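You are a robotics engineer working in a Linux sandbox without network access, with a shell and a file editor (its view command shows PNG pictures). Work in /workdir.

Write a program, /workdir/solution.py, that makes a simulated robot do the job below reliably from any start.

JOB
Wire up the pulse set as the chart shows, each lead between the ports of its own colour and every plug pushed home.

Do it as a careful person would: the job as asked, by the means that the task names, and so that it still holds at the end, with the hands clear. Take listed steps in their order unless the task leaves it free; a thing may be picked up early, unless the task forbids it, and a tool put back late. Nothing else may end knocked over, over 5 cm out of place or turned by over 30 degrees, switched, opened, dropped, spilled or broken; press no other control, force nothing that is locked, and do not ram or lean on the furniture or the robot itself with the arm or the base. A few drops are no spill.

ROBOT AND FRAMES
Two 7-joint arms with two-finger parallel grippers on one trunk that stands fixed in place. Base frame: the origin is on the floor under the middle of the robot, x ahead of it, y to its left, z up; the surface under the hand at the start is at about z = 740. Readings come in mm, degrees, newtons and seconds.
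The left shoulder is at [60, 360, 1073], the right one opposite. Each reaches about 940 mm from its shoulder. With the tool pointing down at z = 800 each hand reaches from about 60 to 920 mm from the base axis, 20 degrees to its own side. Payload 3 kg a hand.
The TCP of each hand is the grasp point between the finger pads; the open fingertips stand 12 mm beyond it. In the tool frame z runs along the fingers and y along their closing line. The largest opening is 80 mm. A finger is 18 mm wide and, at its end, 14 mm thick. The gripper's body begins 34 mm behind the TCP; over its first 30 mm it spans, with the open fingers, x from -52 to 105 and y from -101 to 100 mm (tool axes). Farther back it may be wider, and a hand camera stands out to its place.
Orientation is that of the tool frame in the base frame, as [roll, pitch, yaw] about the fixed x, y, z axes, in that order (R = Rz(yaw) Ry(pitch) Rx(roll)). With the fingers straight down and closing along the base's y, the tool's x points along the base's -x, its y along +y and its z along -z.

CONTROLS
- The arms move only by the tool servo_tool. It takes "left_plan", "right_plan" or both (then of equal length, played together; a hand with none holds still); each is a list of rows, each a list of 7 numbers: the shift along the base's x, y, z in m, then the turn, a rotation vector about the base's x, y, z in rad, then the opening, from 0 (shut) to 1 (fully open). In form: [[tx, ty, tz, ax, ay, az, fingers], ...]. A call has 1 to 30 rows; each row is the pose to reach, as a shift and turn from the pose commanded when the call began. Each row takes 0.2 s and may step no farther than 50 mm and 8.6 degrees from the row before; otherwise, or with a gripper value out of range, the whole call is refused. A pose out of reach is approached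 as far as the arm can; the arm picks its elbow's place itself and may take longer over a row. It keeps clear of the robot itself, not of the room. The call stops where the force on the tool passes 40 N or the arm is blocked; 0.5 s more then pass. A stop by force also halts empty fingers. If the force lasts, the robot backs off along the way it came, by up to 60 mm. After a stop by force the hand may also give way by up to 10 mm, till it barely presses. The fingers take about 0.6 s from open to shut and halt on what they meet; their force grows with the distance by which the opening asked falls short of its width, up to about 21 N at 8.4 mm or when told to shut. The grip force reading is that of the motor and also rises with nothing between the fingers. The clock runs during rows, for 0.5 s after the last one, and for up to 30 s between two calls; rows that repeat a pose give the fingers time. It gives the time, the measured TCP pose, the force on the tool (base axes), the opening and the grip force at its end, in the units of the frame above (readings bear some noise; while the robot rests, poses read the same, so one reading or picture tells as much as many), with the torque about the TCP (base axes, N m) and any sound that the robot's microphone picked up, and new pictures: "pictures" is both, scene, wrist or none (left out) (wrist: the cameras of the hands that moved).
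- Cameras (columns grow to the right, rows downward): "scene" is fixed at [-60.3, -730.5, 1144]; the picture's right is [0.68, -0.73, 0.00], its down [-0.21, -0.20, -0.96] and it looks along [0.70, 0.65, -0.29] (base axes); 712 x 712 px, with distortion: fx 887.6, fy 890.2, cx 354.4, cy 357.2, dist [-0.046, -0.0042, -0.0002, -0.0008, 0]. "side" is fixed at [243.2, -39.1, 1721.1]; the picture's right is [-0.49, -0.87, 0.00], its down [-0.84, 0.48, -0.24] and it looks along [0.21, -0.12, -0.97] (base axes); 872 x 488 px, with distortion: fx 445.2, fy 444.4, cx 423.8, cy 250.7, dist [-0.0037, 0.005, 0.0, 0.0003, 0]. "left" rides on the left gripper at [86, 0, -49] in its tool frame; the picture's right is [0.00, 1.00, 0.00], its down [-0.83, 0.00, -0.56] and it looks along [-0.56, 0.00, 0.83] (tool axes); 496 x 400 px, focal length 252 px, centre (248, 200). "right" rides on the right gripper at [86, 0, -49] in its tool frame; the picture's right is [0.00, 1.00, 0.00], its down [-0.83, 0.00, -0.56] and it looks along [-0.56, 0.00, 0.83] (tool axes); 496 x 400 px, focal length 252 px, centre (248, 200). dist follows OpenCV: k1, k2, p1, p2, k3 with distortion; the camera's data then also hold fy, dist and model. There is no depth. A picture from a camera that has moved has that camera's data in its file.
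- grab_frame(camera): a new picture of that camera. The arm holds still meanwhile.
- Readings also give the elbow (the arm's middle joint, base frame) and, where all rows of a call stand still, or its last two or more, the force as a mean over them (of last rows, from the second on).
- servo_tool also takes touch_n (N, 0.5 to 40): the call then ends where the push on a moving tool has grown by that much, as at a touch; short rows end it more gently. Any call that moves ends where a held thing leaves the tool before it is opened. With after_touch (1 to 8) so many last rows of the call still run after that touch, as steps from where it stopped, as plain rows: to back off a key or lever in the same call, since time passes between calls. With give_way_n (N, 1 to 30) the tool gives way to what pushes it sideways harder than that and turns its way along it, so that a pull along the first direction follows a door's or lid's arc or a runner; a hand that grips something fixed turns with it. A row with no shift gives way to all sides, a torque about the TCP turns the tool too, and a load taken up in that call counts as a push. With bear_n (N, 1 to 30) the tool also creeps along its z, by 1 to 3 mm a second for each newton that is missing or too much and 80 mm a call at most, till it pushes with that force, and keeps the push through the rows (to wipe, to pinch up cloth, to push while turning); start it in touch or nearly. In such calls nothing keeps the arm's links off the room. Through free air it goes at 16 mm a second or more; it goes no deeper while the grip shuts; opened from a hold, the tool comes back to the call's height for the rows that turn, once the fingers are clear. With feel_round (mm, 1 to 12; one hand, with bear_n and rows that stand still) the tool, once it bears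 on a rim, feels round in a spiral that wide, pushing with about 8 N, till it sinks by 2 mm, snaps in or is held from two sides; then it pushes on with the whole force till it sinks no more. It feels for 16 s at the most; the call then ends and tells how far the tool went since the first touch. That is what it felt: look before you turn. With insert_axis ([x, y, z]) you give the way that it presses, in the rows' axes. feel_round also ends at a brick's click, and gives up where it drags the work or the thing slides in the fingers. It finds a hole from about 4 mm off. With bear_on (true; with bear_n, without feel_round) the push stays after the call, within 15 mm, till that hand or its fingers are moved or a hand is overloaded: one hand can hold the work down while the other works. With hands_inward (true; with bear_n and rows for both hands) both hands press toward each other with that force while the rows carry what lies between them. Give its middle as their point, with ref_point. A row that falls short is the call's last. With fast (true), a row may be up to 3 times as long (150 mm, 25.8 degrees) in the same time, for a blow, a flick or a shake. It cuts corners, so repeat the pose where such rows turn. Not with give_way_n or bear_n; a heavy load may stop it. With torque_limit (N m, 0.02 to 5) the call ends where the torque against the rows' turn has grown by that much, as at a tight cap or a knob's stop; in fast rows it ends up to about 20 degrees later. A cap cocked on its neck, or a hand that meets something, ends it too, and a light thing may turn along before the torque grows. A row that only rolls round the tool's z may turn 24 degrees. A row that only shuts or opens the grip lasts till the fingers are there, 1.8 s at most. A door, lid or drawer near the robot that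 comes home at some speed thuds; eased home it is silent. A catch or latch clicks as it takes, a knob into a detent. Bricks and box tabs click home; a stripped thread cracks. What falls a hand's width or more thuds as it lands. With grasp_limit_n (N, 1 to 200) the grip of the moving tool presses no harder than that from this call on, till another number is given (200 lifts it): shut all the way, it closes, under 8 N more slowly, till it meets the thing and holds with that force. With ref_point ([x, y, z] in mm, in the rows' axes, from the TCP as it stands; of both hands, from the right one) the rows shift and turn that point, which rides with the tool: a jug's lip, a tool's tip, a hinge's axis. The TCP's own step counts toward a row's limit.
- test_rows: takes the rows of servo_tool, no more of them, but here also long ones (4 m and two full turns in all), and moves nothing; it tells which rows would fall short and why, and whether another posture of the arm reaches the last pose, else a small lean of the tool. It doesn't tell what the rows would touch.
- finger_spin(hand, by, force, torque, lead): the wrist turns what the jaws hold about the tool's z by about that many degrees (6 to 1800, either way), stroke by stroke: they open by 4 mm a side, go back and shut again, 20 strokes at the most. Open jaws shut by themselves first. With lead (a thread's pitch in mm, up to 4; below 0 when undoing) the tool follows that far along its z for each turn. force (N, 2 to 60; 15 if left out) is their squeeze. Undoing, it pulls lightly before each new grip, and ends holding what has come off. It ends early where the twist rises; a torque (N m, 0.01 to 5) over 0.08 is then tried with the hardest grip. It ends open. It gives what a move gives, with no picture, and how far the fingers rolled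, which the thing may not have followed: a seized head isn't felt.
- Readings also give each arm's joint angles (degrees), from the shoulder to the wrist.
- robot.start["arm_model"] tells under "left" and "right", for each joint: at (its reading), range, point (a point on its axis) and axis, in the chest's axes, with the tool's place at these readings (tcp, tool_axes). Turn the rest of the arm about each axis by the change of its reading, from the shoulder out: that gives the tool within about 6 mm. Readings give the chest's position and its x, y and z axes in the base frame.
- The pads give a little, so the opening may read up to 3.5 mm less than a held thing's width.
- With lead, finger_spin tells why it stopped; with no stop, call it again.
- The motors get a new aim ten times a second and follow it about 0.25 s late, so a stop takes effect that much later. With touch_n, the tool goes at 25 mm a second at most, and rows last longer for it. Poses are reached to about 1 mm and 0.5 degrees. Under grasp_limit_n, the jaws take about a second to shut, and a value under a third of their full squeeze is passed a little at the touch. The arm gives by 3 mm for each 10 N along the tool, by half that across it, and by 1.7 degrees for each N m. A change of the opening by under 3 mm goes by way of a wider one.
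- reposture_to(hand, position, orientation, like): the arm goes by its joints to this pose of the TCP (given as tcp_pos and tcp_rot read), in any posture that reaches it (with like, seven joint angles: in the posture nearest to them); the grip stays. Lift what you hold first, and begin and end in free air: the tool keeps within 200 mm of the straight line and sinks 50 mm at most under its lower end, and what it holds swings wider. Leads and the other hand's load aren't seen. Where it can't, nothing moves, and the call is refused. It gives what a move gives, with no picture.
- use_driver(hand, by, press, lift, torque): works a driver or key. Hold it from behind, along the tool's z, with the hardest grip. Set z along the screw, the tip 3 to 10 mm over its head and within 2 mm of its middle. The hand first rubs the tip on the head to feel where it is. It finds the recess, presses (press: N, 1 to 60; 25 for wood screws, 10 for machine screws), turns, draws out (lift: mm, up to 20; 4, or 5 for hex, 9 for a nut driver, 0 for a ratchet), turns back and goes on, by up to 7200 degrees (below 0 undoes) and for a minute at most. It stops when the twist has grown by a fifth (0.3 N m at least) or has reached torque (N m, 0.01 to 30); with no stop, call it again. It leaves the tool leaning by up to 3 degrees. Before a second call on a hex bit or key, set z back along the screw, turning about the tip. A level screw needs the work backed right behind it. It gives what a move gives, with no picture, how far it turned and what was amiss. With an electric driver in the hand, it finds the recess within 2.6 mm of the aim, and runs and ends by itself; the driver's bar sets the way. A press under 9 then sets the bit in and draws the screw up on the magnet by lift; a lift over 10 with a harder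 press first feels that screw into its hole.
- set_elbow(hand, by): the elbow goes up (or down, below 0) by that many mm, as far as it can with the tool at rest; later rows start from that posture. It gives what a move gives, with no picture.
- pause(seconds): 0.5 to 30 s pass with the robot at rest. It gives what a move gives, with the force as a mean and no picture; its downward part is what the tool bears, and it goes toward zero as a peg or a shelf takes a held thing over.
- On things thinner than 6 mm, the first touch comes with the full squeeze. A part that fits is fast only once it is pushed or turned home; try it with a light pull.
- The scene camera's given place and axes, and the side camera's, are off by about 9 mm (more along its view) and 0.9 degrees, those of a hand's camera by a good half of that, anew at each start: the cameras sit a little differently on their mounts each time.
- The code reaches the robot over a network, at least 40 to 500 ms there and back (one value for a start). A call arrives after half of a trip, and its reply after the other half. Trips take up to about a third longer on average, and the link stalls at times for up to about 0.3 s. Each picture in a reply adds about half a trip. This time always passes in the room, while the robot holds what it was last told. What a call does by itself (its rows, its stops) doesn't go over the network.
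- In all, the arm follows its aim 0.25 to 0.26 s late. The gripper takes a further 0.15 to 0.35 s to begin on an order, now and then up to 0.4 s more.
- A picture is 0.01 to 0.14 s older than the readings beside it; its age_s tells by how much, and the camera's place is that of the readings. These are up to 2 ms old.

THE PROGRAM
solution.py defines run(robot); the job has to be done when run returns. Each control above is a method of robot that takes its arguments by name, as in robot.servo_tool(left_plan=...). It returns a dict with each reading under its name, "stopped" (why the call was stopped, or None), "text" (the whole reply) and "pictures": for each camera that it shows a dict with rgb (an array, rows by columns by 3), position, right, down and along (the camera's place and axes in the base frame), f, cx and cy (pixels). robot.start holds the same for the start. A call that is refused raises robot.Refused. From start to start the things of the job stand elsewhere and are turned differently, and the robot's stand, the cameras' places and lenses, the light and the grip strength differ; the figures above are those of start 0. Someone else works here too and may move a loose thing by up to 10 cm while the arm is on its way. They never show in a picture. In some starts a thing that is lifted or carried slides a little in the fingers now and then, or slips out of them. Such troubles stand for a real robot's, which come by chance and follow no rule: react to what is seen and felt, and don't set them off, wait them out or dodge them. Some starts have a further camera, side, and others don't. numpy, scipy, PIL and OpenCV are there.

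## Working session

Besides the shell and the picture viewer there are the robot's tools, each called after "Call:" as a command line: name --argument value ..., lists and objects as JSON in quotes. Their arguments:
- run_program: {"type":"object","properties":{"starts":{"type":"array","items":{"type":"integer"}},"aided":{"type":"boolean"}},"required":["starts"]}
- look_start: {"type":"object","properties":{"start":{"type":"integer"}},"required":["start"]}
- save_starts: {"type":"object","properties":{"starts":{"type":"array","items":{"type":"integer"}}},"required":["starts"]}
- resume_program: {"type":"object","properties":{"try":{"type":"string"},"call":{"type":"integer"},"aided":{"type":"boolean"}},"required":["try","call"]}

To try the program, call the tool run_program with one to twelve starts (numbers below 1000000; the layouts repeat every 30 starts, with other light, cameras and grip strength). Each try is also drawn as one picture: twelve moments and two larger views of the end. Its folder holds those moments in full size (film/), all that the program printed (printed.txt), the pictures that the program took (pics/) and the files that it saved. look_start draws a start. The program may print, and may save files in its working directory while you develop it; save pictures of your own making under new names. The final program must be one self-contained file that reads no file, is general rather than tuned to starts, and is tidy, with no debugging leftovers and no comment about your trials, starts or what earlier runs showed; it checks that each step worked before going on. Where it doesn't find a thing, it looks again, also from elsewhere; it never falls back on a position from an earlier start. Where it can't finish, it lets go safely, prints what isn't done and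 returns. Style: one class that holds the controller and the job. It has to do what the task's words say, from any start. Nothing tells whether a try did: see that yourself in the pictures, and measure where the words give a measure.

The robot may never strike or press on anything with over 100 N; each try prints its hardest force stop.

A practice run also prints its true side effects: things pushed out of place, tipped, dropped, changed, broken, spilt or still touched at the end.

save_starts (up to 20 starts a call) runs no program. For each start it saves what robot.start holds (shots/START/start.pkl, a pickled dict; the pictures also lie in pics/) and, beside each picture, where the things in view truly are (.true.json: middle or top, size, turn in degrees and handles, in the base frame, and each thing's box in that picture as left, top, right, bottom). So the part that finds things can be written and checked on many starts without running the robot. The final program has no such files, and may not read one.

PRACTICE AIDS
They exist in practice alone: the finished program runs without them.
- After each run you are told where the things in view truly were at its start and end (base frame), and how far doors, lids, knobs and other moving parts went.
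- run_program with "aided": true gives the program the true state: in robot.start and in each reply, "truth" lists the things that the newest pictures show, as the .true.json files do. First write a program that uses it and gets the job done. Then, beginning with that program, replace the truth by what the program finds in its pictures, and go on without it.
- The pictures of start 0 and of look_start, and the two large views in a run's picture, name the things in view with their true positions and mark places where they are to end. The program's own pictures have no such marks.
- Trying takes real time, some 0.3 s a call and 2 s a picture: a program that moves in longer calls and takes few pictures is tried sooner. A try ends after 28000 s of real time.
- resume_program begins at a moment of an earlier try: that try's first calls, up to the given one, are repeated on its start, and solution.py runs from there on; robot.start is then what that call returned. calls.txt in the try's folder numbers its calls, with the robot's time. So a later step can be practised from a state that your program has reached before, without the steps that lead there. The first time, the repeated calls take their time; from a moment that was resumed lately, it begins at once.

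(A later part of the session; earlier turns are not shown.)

Call:
run_program --starts '[3006,3007,3009,3010,3012,3013,3014,3015,3017,3018,3020,3021]'

```text
start 3006: the program ran to its end; ended at 612 s after 241 calls; force stops 0; side effects: none; picture: runs/035_start3006/film.png
truly, at the start (base frame, mm): black lead middle [501.0, 174.0, 743.0]; black plug middle [588.0, 119.0, 746.0], turned -95.0 degrees; black plug middle [597.0, 212.0, 746.0], turned -95.0 degrees; blue lead middle [451.0, 137.0, 742.0]; blue plug middle [624.0, 51.0, 746.0], turned -77.0 degrees; blue plug middle [566.0, 293.0, 746.0], turned -77.0 degrees; orange lead middle [437.0, -116.0, 742.0]; orange plug middle [579.0, 15.0, 746.0], turned -87.0 degrees; orange plug middle [591.0, -234.0, 746.0], turned -87.0 degrees; green lead middle [512.0, -122.0, 743.0]; green plug middle [609.0, -81.0, 746.0], turned -94.0 degrees; green plug middle [604.0, -174.0, 746.0], turned -94.0 degrees; blue palm pad middle [749.0, 306.0, 770.0], turned -86.0 degrees; battery pack middle [754.0, 180.0, 763.0], turned -102.0 degrees; orange palm pad middle [762.0, -244.0, 770.0], turned -105.0 degrees; tone speaker middle [751.0, -131.0, 765.0], turned -90.0 degrees
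truly, at the end (base frame, mm): black lead middle [589.0, 150.0, 753.0]; black plug middle [675.0, 89.0, 766.0], turned -90.0 degrees; black plug middle [681.0, 195.0, 766.0], turned -102.0 degrees; blue lead middle [528.0, 169.0, 749.0]; blue plug middle [678.0, 43.0, 766.0], turned -89.0 degrees; blue plug middle [673.0, 300.0, 766.0], turned -86.0 degrees; orange lead middle [533.0, -103.0, 749.0]; orange plug middle [679.0, -3.0, 766.0], turned -90.0 degrees; orange plug middle [688.0, -223.0, 766.0], turned -105.0 degrees; green lead middle [595.0, -96.0, 753.0]; green plug middle [679.0, -49.0, 766.0], turned -90.0 degrees; green plug middle [698.0, -131.0, 766.0], turned -90.0 degrees; orange peg middle [430.0, 477.0, 761.0], turned 90.0 degrees; pink peg middle [430.0, 513.0, 761.0], turned 90.0 degrees; blue peg middle [430.0, 441.0, 761.0], turned 90.0 degrees; white peg middle [470.0, 477.0, 761.0], turned 90.0 degrees
                                                                                                                                                                                                                                                                                                                                                                                                                                                                                                                                                                                                                                                                                                                                                                                                                                                                                                                                                                                                                                                                                                                                                                                                                                                                                                                                                                                                                                                                                                            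                                                                                                                                                                                                                                                                                                                                                                                                                                                                                                                                                                                                                                                                                                                                                                                                                                                                                                                                                                                                                                                                               
END 8 0

start 3007: the program ran to its end; ended at 691 s after 244 calls; force stops 0; side effects: none; picture: runs/035_start3007/film.png
truly, at the start (base frame, mm): black lead middle [481.0, 104.0, 743.0]; black plug middle [563.0, 40.0, 746.0], turned -101.0 degrees; black plug middle [581.0, 131.0, 746.0], turned -101.0 degrees; blue lead middle [372.0, 47.0, 742.0]; blue plug middle [540.0, -49.0, 746.0], turned -80.0 degrees; blue plug middle [495.0, 196.0, 746.0], turned -80.0 degrees; orange lead middle [459.0, -207.0, 742.0]; orange plug middle [612.0, -90.0, 746.0], turned -93.0 degrees; orange plug middle [601.0, -338.0, 746.0], turned -93.0 degrees; green lead middle [516.0, -220.0, 743.0]; green plug middle [603.0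, -160.0, 746.0], turned -82.0 degrees; green plug middle [616.0, -253.0, 746.0], turned -82.0 degrees; blue palm pad middle [727.0, 206.0, 770.0], turned -84.0 degrees; battery pack middle [725.0, 87.0, 763.0], turned -92.0 degrees; orange palm pad middle [717.0, -341.0, 770.0], turned -95.0 degrees; yellow peg middle [420.0, 341.0, 761.0], turned 90.0 degrees
truly, at the end (base frame, mm): black lead middle [556.0, 49.0, 755.0]; black plug middle [643.0, 4.0, 767.0], turned -88.0 degrees; black plug middle [651.0, 88.0, 767.0], turned -93.0 degrees; blue lead middle [499.0, 76.0, 749.0]; blue plug middle [647.0, -42.0, 766.0], turned -88.0 degrees; blue plug middle [650.0, 197.0, 766.0], turned -83.0 degrees; orange lead middle [495.0, -208.0, 749.0]; orange plug middle [648.0, -88.0, 766.0], turned -88.0 degrees; orange plug middle [640.0, -335.0, 766.0], turned -95.0 degrees; green lead middle [570.0, -194.0, 753.0]; green plug middle [650.0, -134.0, 766.0], turned -88.0 degrees; green plug middle [674.0, -230.0, 766.0], turned -83.0 degrees; purple peg middle [420.0, 449.0, 761.0], turned 90.0 degrees; red peg middle [420.0, 413.0, 761.0], turned 90.0 degrees; white peg middle [420.0, 377.0, 761.0], turned 90.0 degrees; peg block middle [400.0, 395.0, 748.0], turned -90.0 degrees
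                                                                                                                                                                                                                                                                                                                                                                                                                                                                                                                                                                                                                                                                                                                                                                                                                                                                                                                                                                                                                                                                                                                                                                                                                                                                                                                                                                                                                                                                                                                                                                                                                                                                                                                                                                                                                                                                                                                                                                                                                                                                                                                                                                                                                                                                                                                                                                                                                                                                                                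                                                                                           
END 8 0

start 3009: the program ran to its end; ended at 867 s after 277 calls; force stops 0; side effects: none; picture: runs/035_start3009/film.png
truly, at the start (base frame, mm): black lead middle [391.0, -38.0, 744.0]; black plug middle [492.0, -59.0, 746.0], turned -75.0 degrees; black plug middle [467.0, 31.0, 746.0], turned -75.0 degrees; blue lead middle [413.0, 76.0, 742.0]; blue plug middle [576.0, -28.0, 746.0], turned -83.0 degrees; blue plug middle [544.0, 219.0, 746.0], turned -83.0 degrees; orange lead middle [368.0, -291.0, 742.0]; orange plug middle [509.0, -159.0, 746.0], turned -87.0 degrees; orange plug middle [522.0, -408.0, 746.0], turned -87.0 degrees; green lead middle [443.0, -280.0, 743.0]; green plug middle [517.0, -204.0, 746.0], turned -70.0 degrees; green plug middle [548.0, -292.0, 746.0], turned -70.0 degrees; blue palm pad middle [664.0, 163.0, 770.0], turned -79.0 degrees; battery pack middle [686.0, 40.0, 763.0], turned -90.0 degrees; tone speaker middle [656.0, -289.0, 765.0], turned -86.0 degrees; bear body middle [558.0, 354.0, 754.0], turned -82.0 degrees
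truly, at the end (base frame, mm): black lead middle [525.0, -10.0, 755.0]; black plug middle [621.0, -53.0, 767.0], turned -88.0 degrees; black plug middle [611.0, 40.0, 767.0], turned -91.0 degrees; blue lead middle [480.0, 50.0, 749.0]; blue plug middle [624.0, -98.0, 766.0], turned -89.0 degrees; blue plug middle [591.0, 147.0, 766.0], turned -79.0 degrees; orange lead middle [477.0, -286.0, 749.0]; orange plug middle [625.0, -144.0, 766.0], turned -89.0 degrees; orange plug middle [621.0, -401.0, 766.0], turned -89.0 degrees; green lead middle [520.0, -239.0, 753.0]; green plug middle [625.0, -190.0, 766.0], turned -89.0 degrees; green plug middle [600.0, -293.0, 766.0], turned -86.0 degrees; red peg middle [370.0, 363.0, 761.0], turned 90.0 degrees; bear board middle [470.0, 590.0, 754.0], turned -90.0 degrees; bear arm middle [443.0, 350.0, 748.0], turned -86.0 degrees; white peg middle [370.0, 327.0, 761.0], turned 90.0 degrees
                                                                                                                                                                                                                                                                                                                                                                                                                                                                                                                                                                                                                                                                                                                                                                                                                                                                                                                                                                                                                                                                                                                                                                                                                                                                                                                                                                                                                                                                                                         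                                                                                                                                                                                                                                                                                                                                                                                                                                                                                                                                                                                                                                                                                                                                                                                                                                                                                                                                                                                                                                                                                  
END 8 0

start 3010: the program ran to its end; ended at 747 s after 244 calls; force stops 0; side effects: none; picture: runs/035_start3010/film.png
truly, at the start (base frame, mm): black lead middle [379.0, 47.0, 743.0]; black plug middle [482.0, 41.0, 746.0], turned -67.0 degrees; black plug middle [446.0, 126.0, 746.0], turned -67.0 degrees; blue lead middle [316.0, 45.0, 743.0]; blue plug middle [495.0, -29.0, 747.0], turned -74.0 degrees; blue plug middle [421.0, 208.0, 746.0], turned -73.0 degrees; orange lead middle [301.0, -125.0, 744.0]; orange plug middle [492.0, -81.0, 746.0], turned -112.0 degrees; orange plug middle [378.0, -302.0, 747.0], turned -120.0 degrees; green lead middle [349.0, -237.0, 743.0]; green plug middle [429.0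, -168.0, 746.0], turned -75.0 degrees; green plug middle [453.0, -258.0, 746.0], turned -75.0 degrees; blue palm pad middle [618.0, 202.0, 770.0], turned -92.0 degrees; battery pack middle [624.0, 96.0, 763.0], turned -83.0 degrees; pulse controller middle [599.0, -67.0, 765.0], turned -90.0 degrees; orange palm pad middle [625.0, -348.0, 770.0], turned -106.0 degrees
truly, at the end (base frame, mm): black lead middle [456.0, 40.0, 754.0]; black plug middle [544.0, 0.0, 766.0], turned -89.0 degrees; black plug middle [550.0, 87.0, 766.0], turned -82.0 degrees; blue lead middle [397.0, 72.0, 749.0]; blue plug middle [546.0, -46.0, 766.0], turned -91.0 degrees; blue plug middle [542.0, 204.0, 766.0], turned -92.0 degrees; orange lead middle [406.0, -172.0, 749.0]; orange plug middle [545.0, -92.0, 766.0], turned -91.0 degrees; orange plug middle [550.0, -328.0, 766.0], turned -106.0 degrees; green lead middle [466.0, -188.0, 754.0]; green plug middle [544.0, -138.0, 766.0], turned -91.0 degrees; green plug middle [573.0, -226.0, 766.0], turned -92.0 degrees; bear arm middle [393.0, 400.0, 748.0], turned -86.0 degrees; bear body middle [508.0, 404.0, 754.0], turned -82.0 degrees; peg block middle [300.0, 395.0, 748.0], turned -90.0 degrees; yellow peg middle [320.0, 341.0, 761.0], turned 90.0 degrees
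                                                                                                                                                                                                                                                                                                                                                                                                                                                                                                                                                                                                                                                                                                                                                                                                                                                                                                                                                                                                                                                                                                                                                                                                                                                                                                                                                                                                                                                                                                                                                                                                                                                                                                                                                                                                                                                                                                                                                                                                                                                                                                                                                                                                                                                                                                                                                                                                                                                                                                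                                                                                           
END 8 0

start 3012: the program ran to its end; ended at 762 s after 282 calls; force stops 0; side effects: left pad tipped; picture: runs/035_start3012/film.png
truly, at the start (base frame, mm): black lead middle [526.0, 154.0, 743.0]; black plug middle [610.0, 95.0, 746.0], turned -99.0 degrees; black plug middle [624.0, 186.0, 746.0], turned -99.0 degrees; blue lead middle [457.0, 119.0, 742.0]; blue plug middle [602.0, -9.0, 746.0], turned -91.0 degrees; blue plug middle [608.0, 240.0, 746.0], turned -91.0 degrees; orange lead middle [464.0, -165.0, 742.0]; orange plug middle [611.0, -40.0, 746.0], turned -90.0 degrees; orange plug middle [612.0, -289.0, 746.0], turned -90.0 degrees; green lead middle [524.0, -156.0, 743.0]; green plug middle [629.0, -141.0, 746.0], turned -108.0 degrees; green plug middle [600.0, -229.0, 746.0], turned -108.0 degrees; orange palm pad middle [759.0, -310.0, 770.0], turned -100.0 degrees; tone speaker middle [780.0, -182.0, 765.0], turned -99.0 degrees; yellow peg middle [470.0, 391.0, 761.0], turned 90.0 degrees; blue peg middle [430.0, 391.0, 761.0], turned 90.0 degrees
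truly, at the end (base frame, mm): black lead middle [584.0, 87.0, 754.0]; black plug middle [674.0, 47.0, 766.0], turned -90.0 degrees; black plug middle [676.0, 128.0, 767.0], turned -87.0 degrees; blue lead middle [606.0, 141.0, 815.0]; blue plug middle [676.0, 2.0, 766.0], turned -91.0 degrees; blue plug middle [710.0, 218.0, 884.0], turned -56.0 degrees; orange lead middle [531.0, -163.0, 749.0]; orange plug middle [676.0, -45.0, 766.0], turned -91.0 degrees; orange plug middle [684.0, -294.0, 766.0], turned -101.0 degrees; green lead middle [608.0, -141.0, 754.0]; green plug middle [675.0, -90.0, 766.0], turned -91.0 degrees; green plug middle [724.0, -173.0, 766.0], turned -99.0 degrees; pink peg middle [430.0, 463.0, 761.0], turned 90.0 degrees; green peg middle [430.0, 499.0, 761.0], turned 90.0 degrees; orange peg middle [430.0, 427.0, 761.0], turned 90.0 degrees; red peg middle [470.0, 463.0, 761.0], turned 90.0 degrees
                                                                                                                                                                                                                                                                                                                                                                                                                                                                                                                                                                                                                                                                                                                                                                                                                                                                                                                                                                                                                                                                                                                                                                                                                                                                                                                                                                                                                                                                                                              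                                                                                                                                                                                                                                                                                                                                                                                                                                                                                                                                                                                                                                                                                                                                                                                                                                                                                                                                                                                     
('orange', 'controller') something lay on the plug or beside it; SHED [ 0.1  0.6 -0.9]; END 8 1

start 3013: the program ran to its end; ended at 659 s after 242 calls; force stops 0; side effects: none; picture: runs/035_start3013/film.png
truly, at the start (base frame, mm): black lead middle [498.0, 109.0, 743.0]; black plug middle [591.0, 64.0, 746.0], turned -89.0 degrees; black plug middle [589.0, 157.0, 746.0], turned -89.0 degrees; blue lead middle [444.0, 157.0, 742.0]; blue plug middle [579.0, 18.0, 746.0], turned -96.0 degrees; blue plug middle [604.0, 266.0, 746.0], turned -96.0 degrees; orange lead middle [371.0, -118.0, 742.0]; orange plug middle [550.0, -44.0, 746.0], turned -108.0 degrees; orange plug middle [474.0, -282.0, 746.0], turned -108.0 degrees; green lead middle [503.0, -98.0, 743.0]; green plug middle [608.0, -112.0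, 746.0], turned -123.0 degrees; green plug middle [557.0, -189.0, 746.0], turned -123.0 degrees; battery pack middle [709.0, 136.0, 763.0], turned -86.0 degrees; yellow peg middle [420.0, 391.0, 761.0], turned 90.0 degrees; tone speaker middle [740.0, -188.0, 765.0], turned -105.0 degrees; blue peg middle [380.0, 391.0, 761.0], turned 90.0 degrees
truly, at the end (base frame, mm): black lead middle [559.0, 81.0, 755.0]; black plug middle [664.0, 48.0, 767.0], turned -94.0 degrees; black plug middle [635.0, 131.0, 766.0], turned -86.0 degrees; blue lead middle [506.0, 133.0, 749.0]; blue plug middle [662.0, 2.0, 766.0], turned -95.0 degrees; blue plug middle [648.0, 242.0, 766.0], turned -86.0 degrees; orange lead middle [522.0, -168.0, 749.0]; orange plug middle [658.0, -44.0, 766.0], turned -95.0 degrees; orange plug middle [681.0, -293.0, 766.0], turned -97.0 degrees; green lead middle [578.0, -131.0, 754.0]; green plug middle [654.0, -90.0, 766.0], turned -95.0 degrees; green plug middle [687.0, -174.0, 766.0], turned -105.0 degrees; red peg middle [420.0, 463.0, 761.0], turned 90.0 degrees; purple peg middle [420.0, 499.0, 761.0], turned 90.0 degrees; pink peg middle [380.0, 463.0, 761.0], turned 90.0 degrees; green peg middle [380.0, 499.0, 761.0], turned 90.0 degrees
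                                                                                                                                                                                                                                                                                                                                                                                                                                                                                                                                                                                                                                                                                                                                                                                                                                                                                                                                                                                                                                                                                                                                                                                                                                                                                                                                                                                                                                                                                                                                                                                                                                                                                                                                                                                                                                                                                                                                                                                                                                                                                                                                                                                                                                                                                                                                                                                                                                                                                                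                                                                                           
END 8 0

start 3014: the program ran to its end; ended at 630 s after 237 calls; force stops 0; side effects: none; picture: runs/035_start3014/film.png
truly, at the start (base frame, mm): black lead middle [486.0, 131.0, 743.0]; black plug middle [586.0, 103.0, 746.0], turned -79.0 degrees; black plug middle [568.0, 194.0, 746.0], turned -79.0 degrees; blue lead middle [412.0, 163.0, 742.0]; blue plug middle [570.0, 51.0, 746.0], turned -85.0 degrees; blue plug middle [550.0, 299.0, 746.0], turned -85.0 degrees; orange lead middle [440.0, -141.0, 742.0]; orange plug middle [578.0, -6.0, 746.0], turned -86.0 degrees; orange plug middle [596.0, -254.0, 746.0], turned -86.0 degrees; green lead middle [442.0, -67.0, 743.0]; green plug middle [545.0, -47.0, 746.0], turned -105.0 degrees; green plug middle [521.0, -137.0, 746.0], turned -105.0 degrees; battery pack middle [695.0, 179.0, 763.0], turned -80.0 degrees; blue palm pad middle [695.0, 295.0, 770.0], turned -95.0 degrees; orange palm pad middle [716.0, -237.0, 770.0], turned -80.0 degrees; tone speaker middle [695.0, -132.0, 765.0], turned -90.0 degrees
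truly, at the end (base frame, mm): black lead middle [538.0, 118.0, 754.0]; black plug middle [634.0, 89.0, 766.0], turned -92.0 degrees; black plug middle [623.0, 165.0, 766.0], turned -79.0 degrees; blue lead middle [479.0, 176.0, 749.0]; blue plug middle [635.0, 43.0, 766.0], turned -92.0 degrees; blue plug middle [617.0, 300.0, 766.0], turned -94.0 degrees; orange lead middle [491.0, -140.0, 749.0]; orange plug middle [634.0, -3.0, 766.0], turned -92.0 degrees; orange plug middle [641.0, -249.0, 766.0], turned -80.0 degrees; green lead middle [541.0, -91.0, 753.0]; green plug middle [632.0, -49.0, 766.0], turned -92.0 degrees; green plug middle [638.0, -133.0, 766.0], turned -89.0 degrees; white peg middle [420.0, 477.0, 761.0], turned 90.0 degrees; red peg middle [420.0, 513.0, 761.0], turned 90.0 degrees; yellow peg middle [420.0, 441.0, 761.0], turned 90.0 degrees; orange peg middle [380.0, 477.0, 761.0], turned 90.0 degrees
                                                                                                                                                                                                                                                                                                                                                                                                                                                                                                                                                                                                                                                                                                                                                                                                                                                                                                                                                                                                                                                                                                                                                                                                                                                                                                                                                                                                                                                                                                             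                                                                                                                                                                                                                                                                                                                                                                                                                                                                                                                                                                                                                                                                                                                                                                                                                                                                                                                                                                                                                                                                              
END 8 0

start 3015: the program ran to its end; ended at 593 s after 236 calls; force stops 0; side effects: none; picture: runs/035_start3015/film.png
truly, at the start (base frame, mm): black lead middle [563.0, 88.0, 743.0]; black plug middle [620.0, 2.0, 746.0], turned -120.0 degrees; black plug middle [666.0, 83.0, 746.0], turned -120.0 degrees; blue lead middle [534.0, 81.0, 742.0]; blue plug middle [666.0, -61.0, 746.0], turned -97.0 degrees; blue plug middle [696.0, 186.0, 746.0], turned -97.0 degrees; orange lead middle [497.0, -244.0, 742.0]; orange plug middle [654.0, -131.0, 746.0], turned -94.0 degrees; orange plug middle [635.0, -379.0, 746.0], turned -94.0 degrees; green lead middle [524.0, -283.0, 743.0]; green plug middle [598.0, -207.0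, 746.0], turned -71.0 degrees; green plug middle [629.0, -295.0, 746.0], turned -71.0 degrees; yellow peg middle [470.0, 291.0, 761.0], turned 90.0 degrees; blue peg middle [430.0, 291.0, 761.0], turned 90.0 degrees; white peg middle [470.0, 327.0, 761.0], turned 90.0 degrees; orange peg middle [430.0, 327.0, 761.0], turned 90.0 degrees
truly, at the end (base frame, mm): black lead middle [613.0, -11.0, 754.0]; black plug middle [705.0, -43.0, 766.0], turned -92.0 degrees; black plug middle [704.0, 32.0, 766.0], turned -79.0 degrees; blue lead middle [574.0, 44.0, 749.0]; blue plug middle [705.0, -88.0, 766.0], turned -94.0 degrees; blue plug middle [738.0, 151.0, 766.0], turned -77.0 degrees; orange lead middle [554.0, -251.0, 749.0]; orange plug middle [702.0, -134.0, 766.0], turned -94.0 degrees; orange plug middle [702.0, -374.0, 766.0], turned -91.0 degrees; green lead middle [600.0, -226.0, 753.0]; green plug middle [699.0, -180.0, 766.0], turned -94.0 degrees; green plug middle [687.0, -275.0, 766.0], turned -84.0 degrees; green peg middle [430.0, 399.0, 761.0], turned 90.0 degrees; purple peg middle [470.0, 399.0, 761.0], turned 90.0 degrees; pink peg middle [430.0, 363.0, 761.0], turned 90.0 degrees; red peg middle [470.0, 363.0, 761.0], turned 90.0 degrees
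                                                                                                                                                                                                                                                                                                                                                                                                                                                                                                                                                                                                                                                                                                                                                                                                                                                                                                                                                                                                                                                                                                                                                                                                                                                                                                                                                                                                                                                                                                                                                                                                                                                                                                                                                                                                                                                                                                                                                                                                                                                                                                                                                                                                                                                                                                                                                                                                                                                                                                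                                                                                           
END 8 0

start 3017: the program ran to its end; ended at 669 s after 243 calls; force stops 0; side effects: none; picture: runs/035_start3017/film.png
truly, at the start (base frame, mm): black lead middle [446.0, 54.0, 743.0]; black plug middle [545.0, 26.0, 746.0], turned -79.0 degrees; black plug middle [528.0, 117.0, 746.0], turned -79.0 degrees; blue lead middle [380.0, 81.0, 742.0]; blue plug middle [538.0, -30.0, 746.0], turned -85.0 degrees; blue plug middle [518.0, 218.0, 746.0], turned -85.0 degrees; orange lead middle [337.0, -175.0, 742.0]; orange plug middle [511.0, -91.0, 746.0], turned -104.0 degrees; orange plug middle [449.0, -332.0, 746.0], turned -104.0 degrees; green lead middle [392.0, -158.0, 743.0]; green plug middle [496.0, -137.0, 746.0], turned -105.0 degrees; green plug middle [473.0, -227.0, 746.0], turned -104.0 degrees; blue palm pad middle [648.0, 203.0, 770.0], turned -86.0 degrees; battery pack middle [667.0, 97.0, 763.0], turned -85.0 degrees; pulse controller middle [654.0, -73.0, 765.0], turned -86.0 degrees; wiring chart middle [868.0, -4.0, 873.0], turned -95.0 degrees
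truly, at the end (base frame, mm): black lead middle [498.0, 38.0, 754.0]; black plug middle [586.0, -9.0, 767.0], turned -86.0 degrees; black plug middle [591.0, 92.0, 766.0], turned -86.0 degrees; blue lead middle [434.0, 71.0, 749.0]; blue plug middle [591.0, -54.0, 766.0], turned -87.0 degrees; blue plug middle [571.0, 199.0, 766.0], turned -86.0 degrees; orange lead middle [435.0, -206.0, 749.0]; orange plug middle [593.0, -100.0, 766.0], turned -87.0 degrees; orange plug middle [578.0, -331.0, 766.0], turned -99.0 degrees; green lead middle [488.0, -182.0, 753.0]; green plug middle [595.0, -146.0, 766.0], turned -87.0 degrees; green plug middle [567.0, -232.0, 766.0], turned -91.0 degrees; purple peg middle [370.0, 449.0, 761.0], turned 90.0 degrees; red peg middle [370.0, 413.0, 761.0], turned 90.0 degrees; green peg middle [330.0, 449.0, 761.0], turned 90.0 degrees; pink peg middle [330.0, 413.0, 761.0], turned 90.0 degrees
                                                                                                                                                                                                                                                                                                                                                                                                                                                                                                                                                                                                                                                                                                                                                                                                                                                                                                                                                                                                                                                                                                                                                                                                                                                                                                                                                                                                                                                                                                             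                                                                                                                                                                                                                                                                                                                                                                                                                                                                                                                                                                                                                                                                                                                                                                                                                                                                                                                                                                                                                                                                              
END 8 0

start 3018: the program ran to its end; ended at 581 s after 236 calls; force stops 0; side effects: none; picture: runs/035_start3018/film.png
truly, at the start (base frame, mm): black lead middle [437.0, 154.0, 743.0]; black plug middle [523.0, 97.0, 746.0], turned -97.0 degrees; black plug middle [534.0, 189.0, 746.0], turned -97.0 degrees; blue lead middle [334.0, 210.0, 742.0]; blue plug middle [426.0, 40.0, 746.0], turned -112.0 degrees; blue plug middle [517.0, 271.0, 746.0], turned -112.0 degrees; orange lead middle [385.0, -120.0, 742.0]; orange plug middle [539.0, -3.0, 746.0], turned -93.0 degrees; orange plug middle [528.0, -251.0, 746.0], turned -93.0 degrees; green lead middle [434.0, -86.0, 743.0]; green plug middle [536.0, -58.0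, 746.0], turned -101.0 degrees; green plug middle [519.0, -149.0, 746.0], turned -101.0 degrees; tone speaker middle [652.0, -128.0, 765.0], turned -84.0 degrees; battery pack middle [670.0, 197.0, 763.0], turned -85.0 degrees; blue palm pad middle [674.0, 302.0, 770.0], turned -85.0 degrees; orange palm pad middle [678.0, -236.0, 770.0], turned -97.0 degrees
truly, at the end (base frame, mm): black lead middle [496.0, 145.0, 754.0]; black plug middle [576.0, 95.0, 766.0], turned -88.0 degrees; black plug middle [597.0, 191.0, 767.0], turned -85.0 degrees; blue lead middle [441.0, 168.0, 749.0]; blue plug middle [580.0, 50.0, 766.0], turned -88.0 degrees; blue plug middle [599.0, 295.0, 766.0], turned -85.0 degrees; orange lead middle [443.0, -116.0, 749.0]; orange plug middle [581.0, 4.0, 766.0], turned -89.0 degrees; orange plug middle [605.0, -228.0, 766.0], turned -97.0 degrees; green lead middle [496.0, -96.0, 754.0]; green plug middle [582.0, -42.0, 766.0], turned -89.0 degrees; green plug middle [596.0, -134.0, 766.0], turned -84.0 degrees; white peg middle [370.0, 477.0, 761.0], turned 90.0 degrees; red peg middle [370.0, 513.0, 761.0], turned 90.0 degrees; yellow peg middle [370.0, 441.0, 761.0], turned 90.0 degrees; bear arm middle [443.0, 500.0, 748.0], turned -86.0 degrees
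                                                                                                                                                                                                                                                                                                                                                                                                                                                                                                                                                                                                                                                                                                                                                                                                                                                                                                                                                                                                                                                                                                                                                                                                                                                                                                                                                                                                                                                                                                                                                                                                                                                                                                                                                                                                                                                                                                                                                                                                                                                                                                                                                                                                                                                                                                                                                                                                                                                                                                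                                                                                           
END 8 0

start 3020: the program ran to its end; ended at 714 s after 239 calls; force stops 0; side effects: none; picture: runs/035_start3020/film.png
truly, at the start (base frame, mm): black lead middle [375.0, 84.0, 745.0]; black plug middle [460.0, 27.0, 746.0], turned -98.0 degrees; black plug middle [473.0, 119.0, 746.0], turned -95.0 degrees; blue lead middle [418.0, 227.0, 742.0]; blue plug middle [558.0, 93.0, 746.0], turned -94.0 degrees; blue plug middle [575.0, 341.0, 746.0], turned -94.0 degrees; orange lead middle [353.0, -26.0, 742.0]; orange plug middle [544.0, 5.0, 746.0], turned -121.0 degrees; orange plug middle [416.0, -209.0, 746.0], turned -121.0 degrees; green lead middle [404.0, -115.0, 743.0]; green plug middle [491.0, -56.0, 746.0], turned -82.0 degrees; green plug middle [504.0, -148.0, 746.0], turned -82.0 degrees; battery pack middle [666.0, 181.0, 763.0], turned -86.0 degrees; blue palm pad middle [712.0, 325.0, 770.0], turned -76.0 degrees; yellow peg middle [370.0, 441.0, 761.0], turned 90.0 degrees; tone speaker middle [656.0, -134.0, 765.0], turned -86.0 degrees
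truly, at the end (base frame, mm): black lead middle [517.0, 126.0, 754.0]; black plug middle [622.0, 95.0, 766.0], turned -93.0 degrees; black plug middle [592.0, 175.0, 766.0], turned -86.0 degrees; blue lead middle [481.0, 191.0, 749.0]; blue plug middle [620.0, 50.0, 766.0], turned -95.0 degrees; blue plug middle [636.0, 307.0, 766.0], turned -77.0 degrees; orange lead middle [475.0, -103.0, 749.0]; orange plug middle [616.0, 4.0, 766.0], turned -95.0 degrees; orange plug middle [628.0, -245.0, 766.0], turned -101.0 degrees; green lead middle [513.0, -87.0, 753.0]; green plug middle [613.0, -42.0, 766.0], turned -95.0 degrees; green plug middle [599.0, -139.0, 766.0], turned -85.0 degrees; white peg middle [370.0, 477.0, 761.0], turned 90.0 degrees; red peg middle [370.0, 513.0, 761.0], turned 90.0 degrees; yellow peg middle [370.0, 441.0, 761.0], turned 90.0 degrees; bear arm middle [443.0, 500.0, 748.0], turned -86.0 degrees
                                                                                                                                                                                                                                                                                                                                                                                                                                                                                                                                                                                                                                                                                                                                                                                                                                                                                                                                                                                                                                                                                                                                                                                                                                                                                                                                                                                                                                                                                                              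                                                                                                                                                                                                                                                                                                                                                                                                                                                                                                                                                                                                                                                                                                                                                                                                                                                                                                                                                                                                                                                                             
END 8 0

start 3021: the program ran to its end; ended at 581 s after 234 calls; force stops 0; side effects: none; picture: runs/035_start3021/film.png
truly, at the start (base frame, mm): black lead middle [520.0, 24.0, 743.0]; black plug middle [605.0, -35.0, 746.0], turned -98.0 degrees; black plug middle [617.0, 58.0, 746.0], turned -98.0 degrees; blue lead middle [448.0, 55.0, 742.0]; blue plug middle [563.0, -100.0, 746.0], turned -103.0 degrees; blue plug middle [620.0, 143.0, 746.0], turned -103.0 degrees; orange lead middle [462.0, -295.0, 742.0]; orange plug middle [588.0, -149.0, 746.0], turned -81.0 degrees; orange plug middle [628.0, -395.0, 746.0], turned -81.0 degrees; green lead middle [509.0, -297.0, 743.0]; green plug middle [571.0,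 -211.0, 746.0], turned -62.0 degrees; green plug middle [615.0, -293.0, 746.0], turned -62.0 degrees; tone speaker middle [745.0, -282.0, 765.0], turned -90.0 degrees; orange palm pad middle [749.0, -383.0, 770.0], turned -96.0 degrees; blue peg middle [430.0, 291.0, 761.0], turned 90.0 degrees; yellow peg middle [470.0, 291.0, 761.0], turned 90.0 degrees
truly, at the end (base frame, mm): black lead middle [582.0, -9.0, 754.0]; black plug middle [665.0, -57.0, 766.0], turned -80.0 degrees; black plug middle [679.0, 45.0, 767.0], turned -89.0 degrees; blue lead middle [535.0, 22.0, 749.0]; blue plug middle [674.0, -102.0, 766.0], turned -80.0 degrees; blue plug middle [688.0, 141.0, 766.0], turned -87.0 degrees; orange lead middle [526.0, -266.0, 749.0]; orange plug middle [682.0, -147.0, 766.0], turned -80.0 degrees; orange plug middle [672.0, -373.0, 766.0], turned -96.0 degrees; green lead middle [594.0, -242.0, 754.0]; green plug middle [690.0, -193.0, 766.0], turned -81.0 degrees; green plug middle [686.0, -282.0, 766.0], turned -90.0 degrees; green peg middle [430.0, 399.0, 761.0], turned 90.0 degrees; purple peg middle [470.0, 399.0, 761.0], turned 90.0 degrees; pink peg middle [430.0, 363.0, 761.0], turned 90.0 degrees; red peg middle [470.0, 363.0, 761.0], turned 90.0 degrees
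                                                                                                                                                                                                                                                                                                                                                                                                                                                                                                                                                                                                                                                                                                                                                                                                                                                                                                                                                                                                                                                                                                                                                                                                                                                                                                                                                                                                                                                                                                                                                                                                                                                                                                                                                                                                                                                                                                                                                                                                                                                                                                                                                                                                                                                                                                                                                                                                                                                                                                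                                                                                           
END 8 0
```

```bash
cd /workdir; grep -v '^STOCK' runs/035_start3012/printed.txt | grep -B32 -A14 'RESULT SHED' | grep -v '^GAP' | cut -c1-165; grep CONNECT runs/035_start3012/printed.txt
```

```text
   #253 pick>rise>move 675.4 l [631.2, 182.9, 821.0] [-180.0, 6.1, -169.9] F [0.2, -0.9, -0.1] o 12.6 
   #254 sight_port>look>move 676.7 l [651.7, 169.5, 820.4] [179.8, -0.2, -177.2] F [-0.13, -0.38, -0.3] o 12.6 {'pictures': 'wrist'}
   #255 plug_in>line_up>move 679.4 l [634.3, 126.5, 820.1] [179.9, 6.2, -177.1] F [0.0, 0.1, 0.7] o 12.6 
   #256 line_up>look>move 682.2 l [636.2, 128.9, 774.0] [179.9, 6.1, -177.1] F [0.18, -0.08, -0.42] o 12.6 {'pictures': 'wrist', 'touch_n': 4}
RING [-0.7 -0.   0. ] (array([0.12, 0.02, 0.  ]), 3.0, 0.73)
   #257 plug_in>line_up>move 684.5 l [647.2, 128.6, 775.7] [-179.6, 5.9, -177.0] F [-0.1, 0.5, -0.4] o 12.6 
   #258 plug_in>line_up>move 686.2 l [656.8, 129.8, 775.6] [179.9, 6.1, -177.1] F [0.0, 0.0, -0.4] o 12.6 
   #259 plug_in>line_up>move 687.4 l [659.3, 128.3, 774.6] [179.9, 6.1, -177.1] F [-0.7, 0.6, -0.4] o 12.6 
   #260 plug_in>line_up>move 688.6 l [664.0, 128.9, 775.9] [179.9, 6.1, -177.0] F [-1.2, -0.6, -0.6] o 12.6 
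   #261 plug_in>line_up>move 689.5 l [664.0, 128.8, 774.9] [179.9, 6.1, -177.1] F [-0.4, -0.5, 0.4] o 12.6 
   #262 plug_in>line_up>move 690.5 l [664.4, 129.9, 774.7] [-179.9, 5.4, -177.0] F [-0.3, -0.4, 0.0] o 12.6 
   #263 plug_in>line_up>move 691.5 l [664.0, 129.5, 775.7] [179.9, 6.1, -177.0] F [0.2, 0.3, -1.0] o 12.6 
   #264 plug_in>push_home>move 693.6 l [670.3, 128.8, 774.9] [179.9, 6.0, -177.0] F [-4.7, 2.3, -0.1] o 12.6 
ENTER [ 3.29 -0.77 -0.3 ]
   #265 plug_in>push_home>move 696.2 l [674.5, 128.7, 775.4] [-179.7, 4.0, -177.0] F [-6.4, 0.84, 3.17] o 12.6 {'bear_n': 4.0}
PUSH 4.0 [ 7.15 -1.16 -0.59] sunk -0.3 dipped 2.1 
   #266 plug_in>push_home>move 698.8 l [676.8, 129.2, 775.5] [-179.7, 3.2, -176.9] F [-10.07, 1.83, 5.35] o 12.6 {'bear_n': 6.0}
        ! ['heard: snap']
PUSH 6.0 [ 9.33 -0.74 -0.8 ] sunk -0.4 dipped 3.0 SNAP
   #267 plug_in>push_home>move 701.1 l [679.1, 128.6, 775.7] [-179.7, 3.3, -177.0] F [-10.83, 0.8, 6.04] o 12.6 {'bear_n': 7.0}
   #268 connect>plug_in>move 702.5 l [679.1, 128.7, 775.7] [-179.7, 3.3, -177.0] F [-3.5, -1.3, 1.4] o 12.6 
   #269 let_go>release>move 703.6 l [679.6, 129.8, 774.9] [-179.8, 3.1, -177.0] F [-1.1, -0.37, 0.63] o 23.9 
   #270 release>rise>move 705.2 l [678.7, 130.4, 819.2] [-179.7, 3.1, -177.0] F [0.0, 1.1, -1.6] o 24.0 
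   #271 let_go>ease>move 712.9 l [680.3, 128.9, 987.9] [-179.7, 3.2, -177.0] F [0.1, 0.6, -0.9] o 23.9 {'touch_n': 2}
        ! ["stopped in row 28 (left hand): the force on the tool changed by as much as was asked; the commanded pose now lies on the row's line, as far along as the 
RESULT SHED [ 0.1  0.6 -0.9]
   #272 shed_lead>ease>move 717.4 l [675.4, 199.3, 926.7] [-179.8, 3.1, -177.1] F [0.6, -0.4, -0.1] o 79.9 {'touch_n': 2}
   #273 shed_lead>ease>move 720.9 l [676.0, 200.0, 987.4] [-179.8, 3.1, -177.1] F [0.5, 0.4, 0.0] o 79.9 {'touch_n': 2}
        ! ["stopped in row 14 (left hand): the force on the tool changed by as much as was asked; the commanded pose now lies on the row's line, as far along as the 
   #274 shed_lead>ease>move 725.4 l [672.7, 268.0, 926.8] [-179.7, 3.1, -177.1] F [0.5, 0.1, -0.2] o 79.9 {'touch_n': 2}
   #275 shed_lead>ease>move 728.9 l [673.0, 268.2, 988.5] [-179.8, 3.1, -177.1] F [0.7, -0.3, -1.5] o 79.9 {'touch_n': 2}
        ! ["stopped in row 15 (left hand): the force on the tool changed by as much as was asked; the commanded pose now lies on the row's line, as far along as the 
   #276 shed_lead>ease>move 738.4 l [683.2, 58.7, 927.7] [-179.8, 3.1, -177.1] F [-0.2, 0.2, 0.8] o 79.9 {'touch_n': 2}
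   #277 shed_lead>ease>move 742.2 l [683.4, 58.5, 1000.6] [-179.8, 3.1, -177.1] F [-0.3, 0.0, -1.5] o 79.9 {'touch_n': 2}
RESULT ('black', 'box') ok
   #278 look_over>look>move 744.1 l [633.1, 138.0, 890.0] [-179.8, -8.1, 179.8] F [-0.59, 0.09, -0.38] o 79.9 {'pictures': 'wrist'}
   #279 look_over>look>move 748.0 l [624.9, -17.6, 890.7] [179.6, -8.0, 180.0] F [0.03, -0.27, 0.22] o 79.9 {'pictures': 'wrist'}
   #280 use>park>move 753.9 l [420.2, 477.0, 959.0] [-179.6, 0.3, 179.9] F [0.9, 0.0, -0.4] o 79.9 
   #281 look_over>look>move 757.5 r [642.6, -186.0, 891.4] [-180.0, -8.0, 179.8] F [0.38, 0.49, 0.01] o 80.2 {'pictures': 'wrist'}
   #282 run>park>move 762.4 r [419.5, -481.4, 959.4] [179.9, 0.0, -179.8] F [-0.5, -0.4, 1.7] o 80.2 
CONNECT ('black', 'controller') left [610.  95. 746.] -8 [683.  48. 766.] -1
CONNECT ('green', 'controller') right [ 627. -140.  746.] -18 [680. -90. 766.] -2
CONNECT ('green', 'box') right [ 599. -228.  746.] -25 [ 735. -176.  766.] -9
CONNECT ('orange', 'box') right [ 608. -290.  746.] 0 [ 695. -299.  766.] -11
CONNECT ('orange', 'controller') right [609. -39. 746.] 0 [681. -43. 766.] -1
CONNECT ('blue', 'controller') left [600.  -9. 746.] -2 [683.   2. 766.] -2
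CONNECT ('blue', 'box') left [606. 240. 746.] -1 [711. 237. 766.] 39
CONNECT ('orange', 'controller') right [562. -39. 746.] -1 [682. -44. 766.] -1
CONNECT ('black', 'box') left [627. 185. 746.] 16 [690. 132. 766.] 3
```

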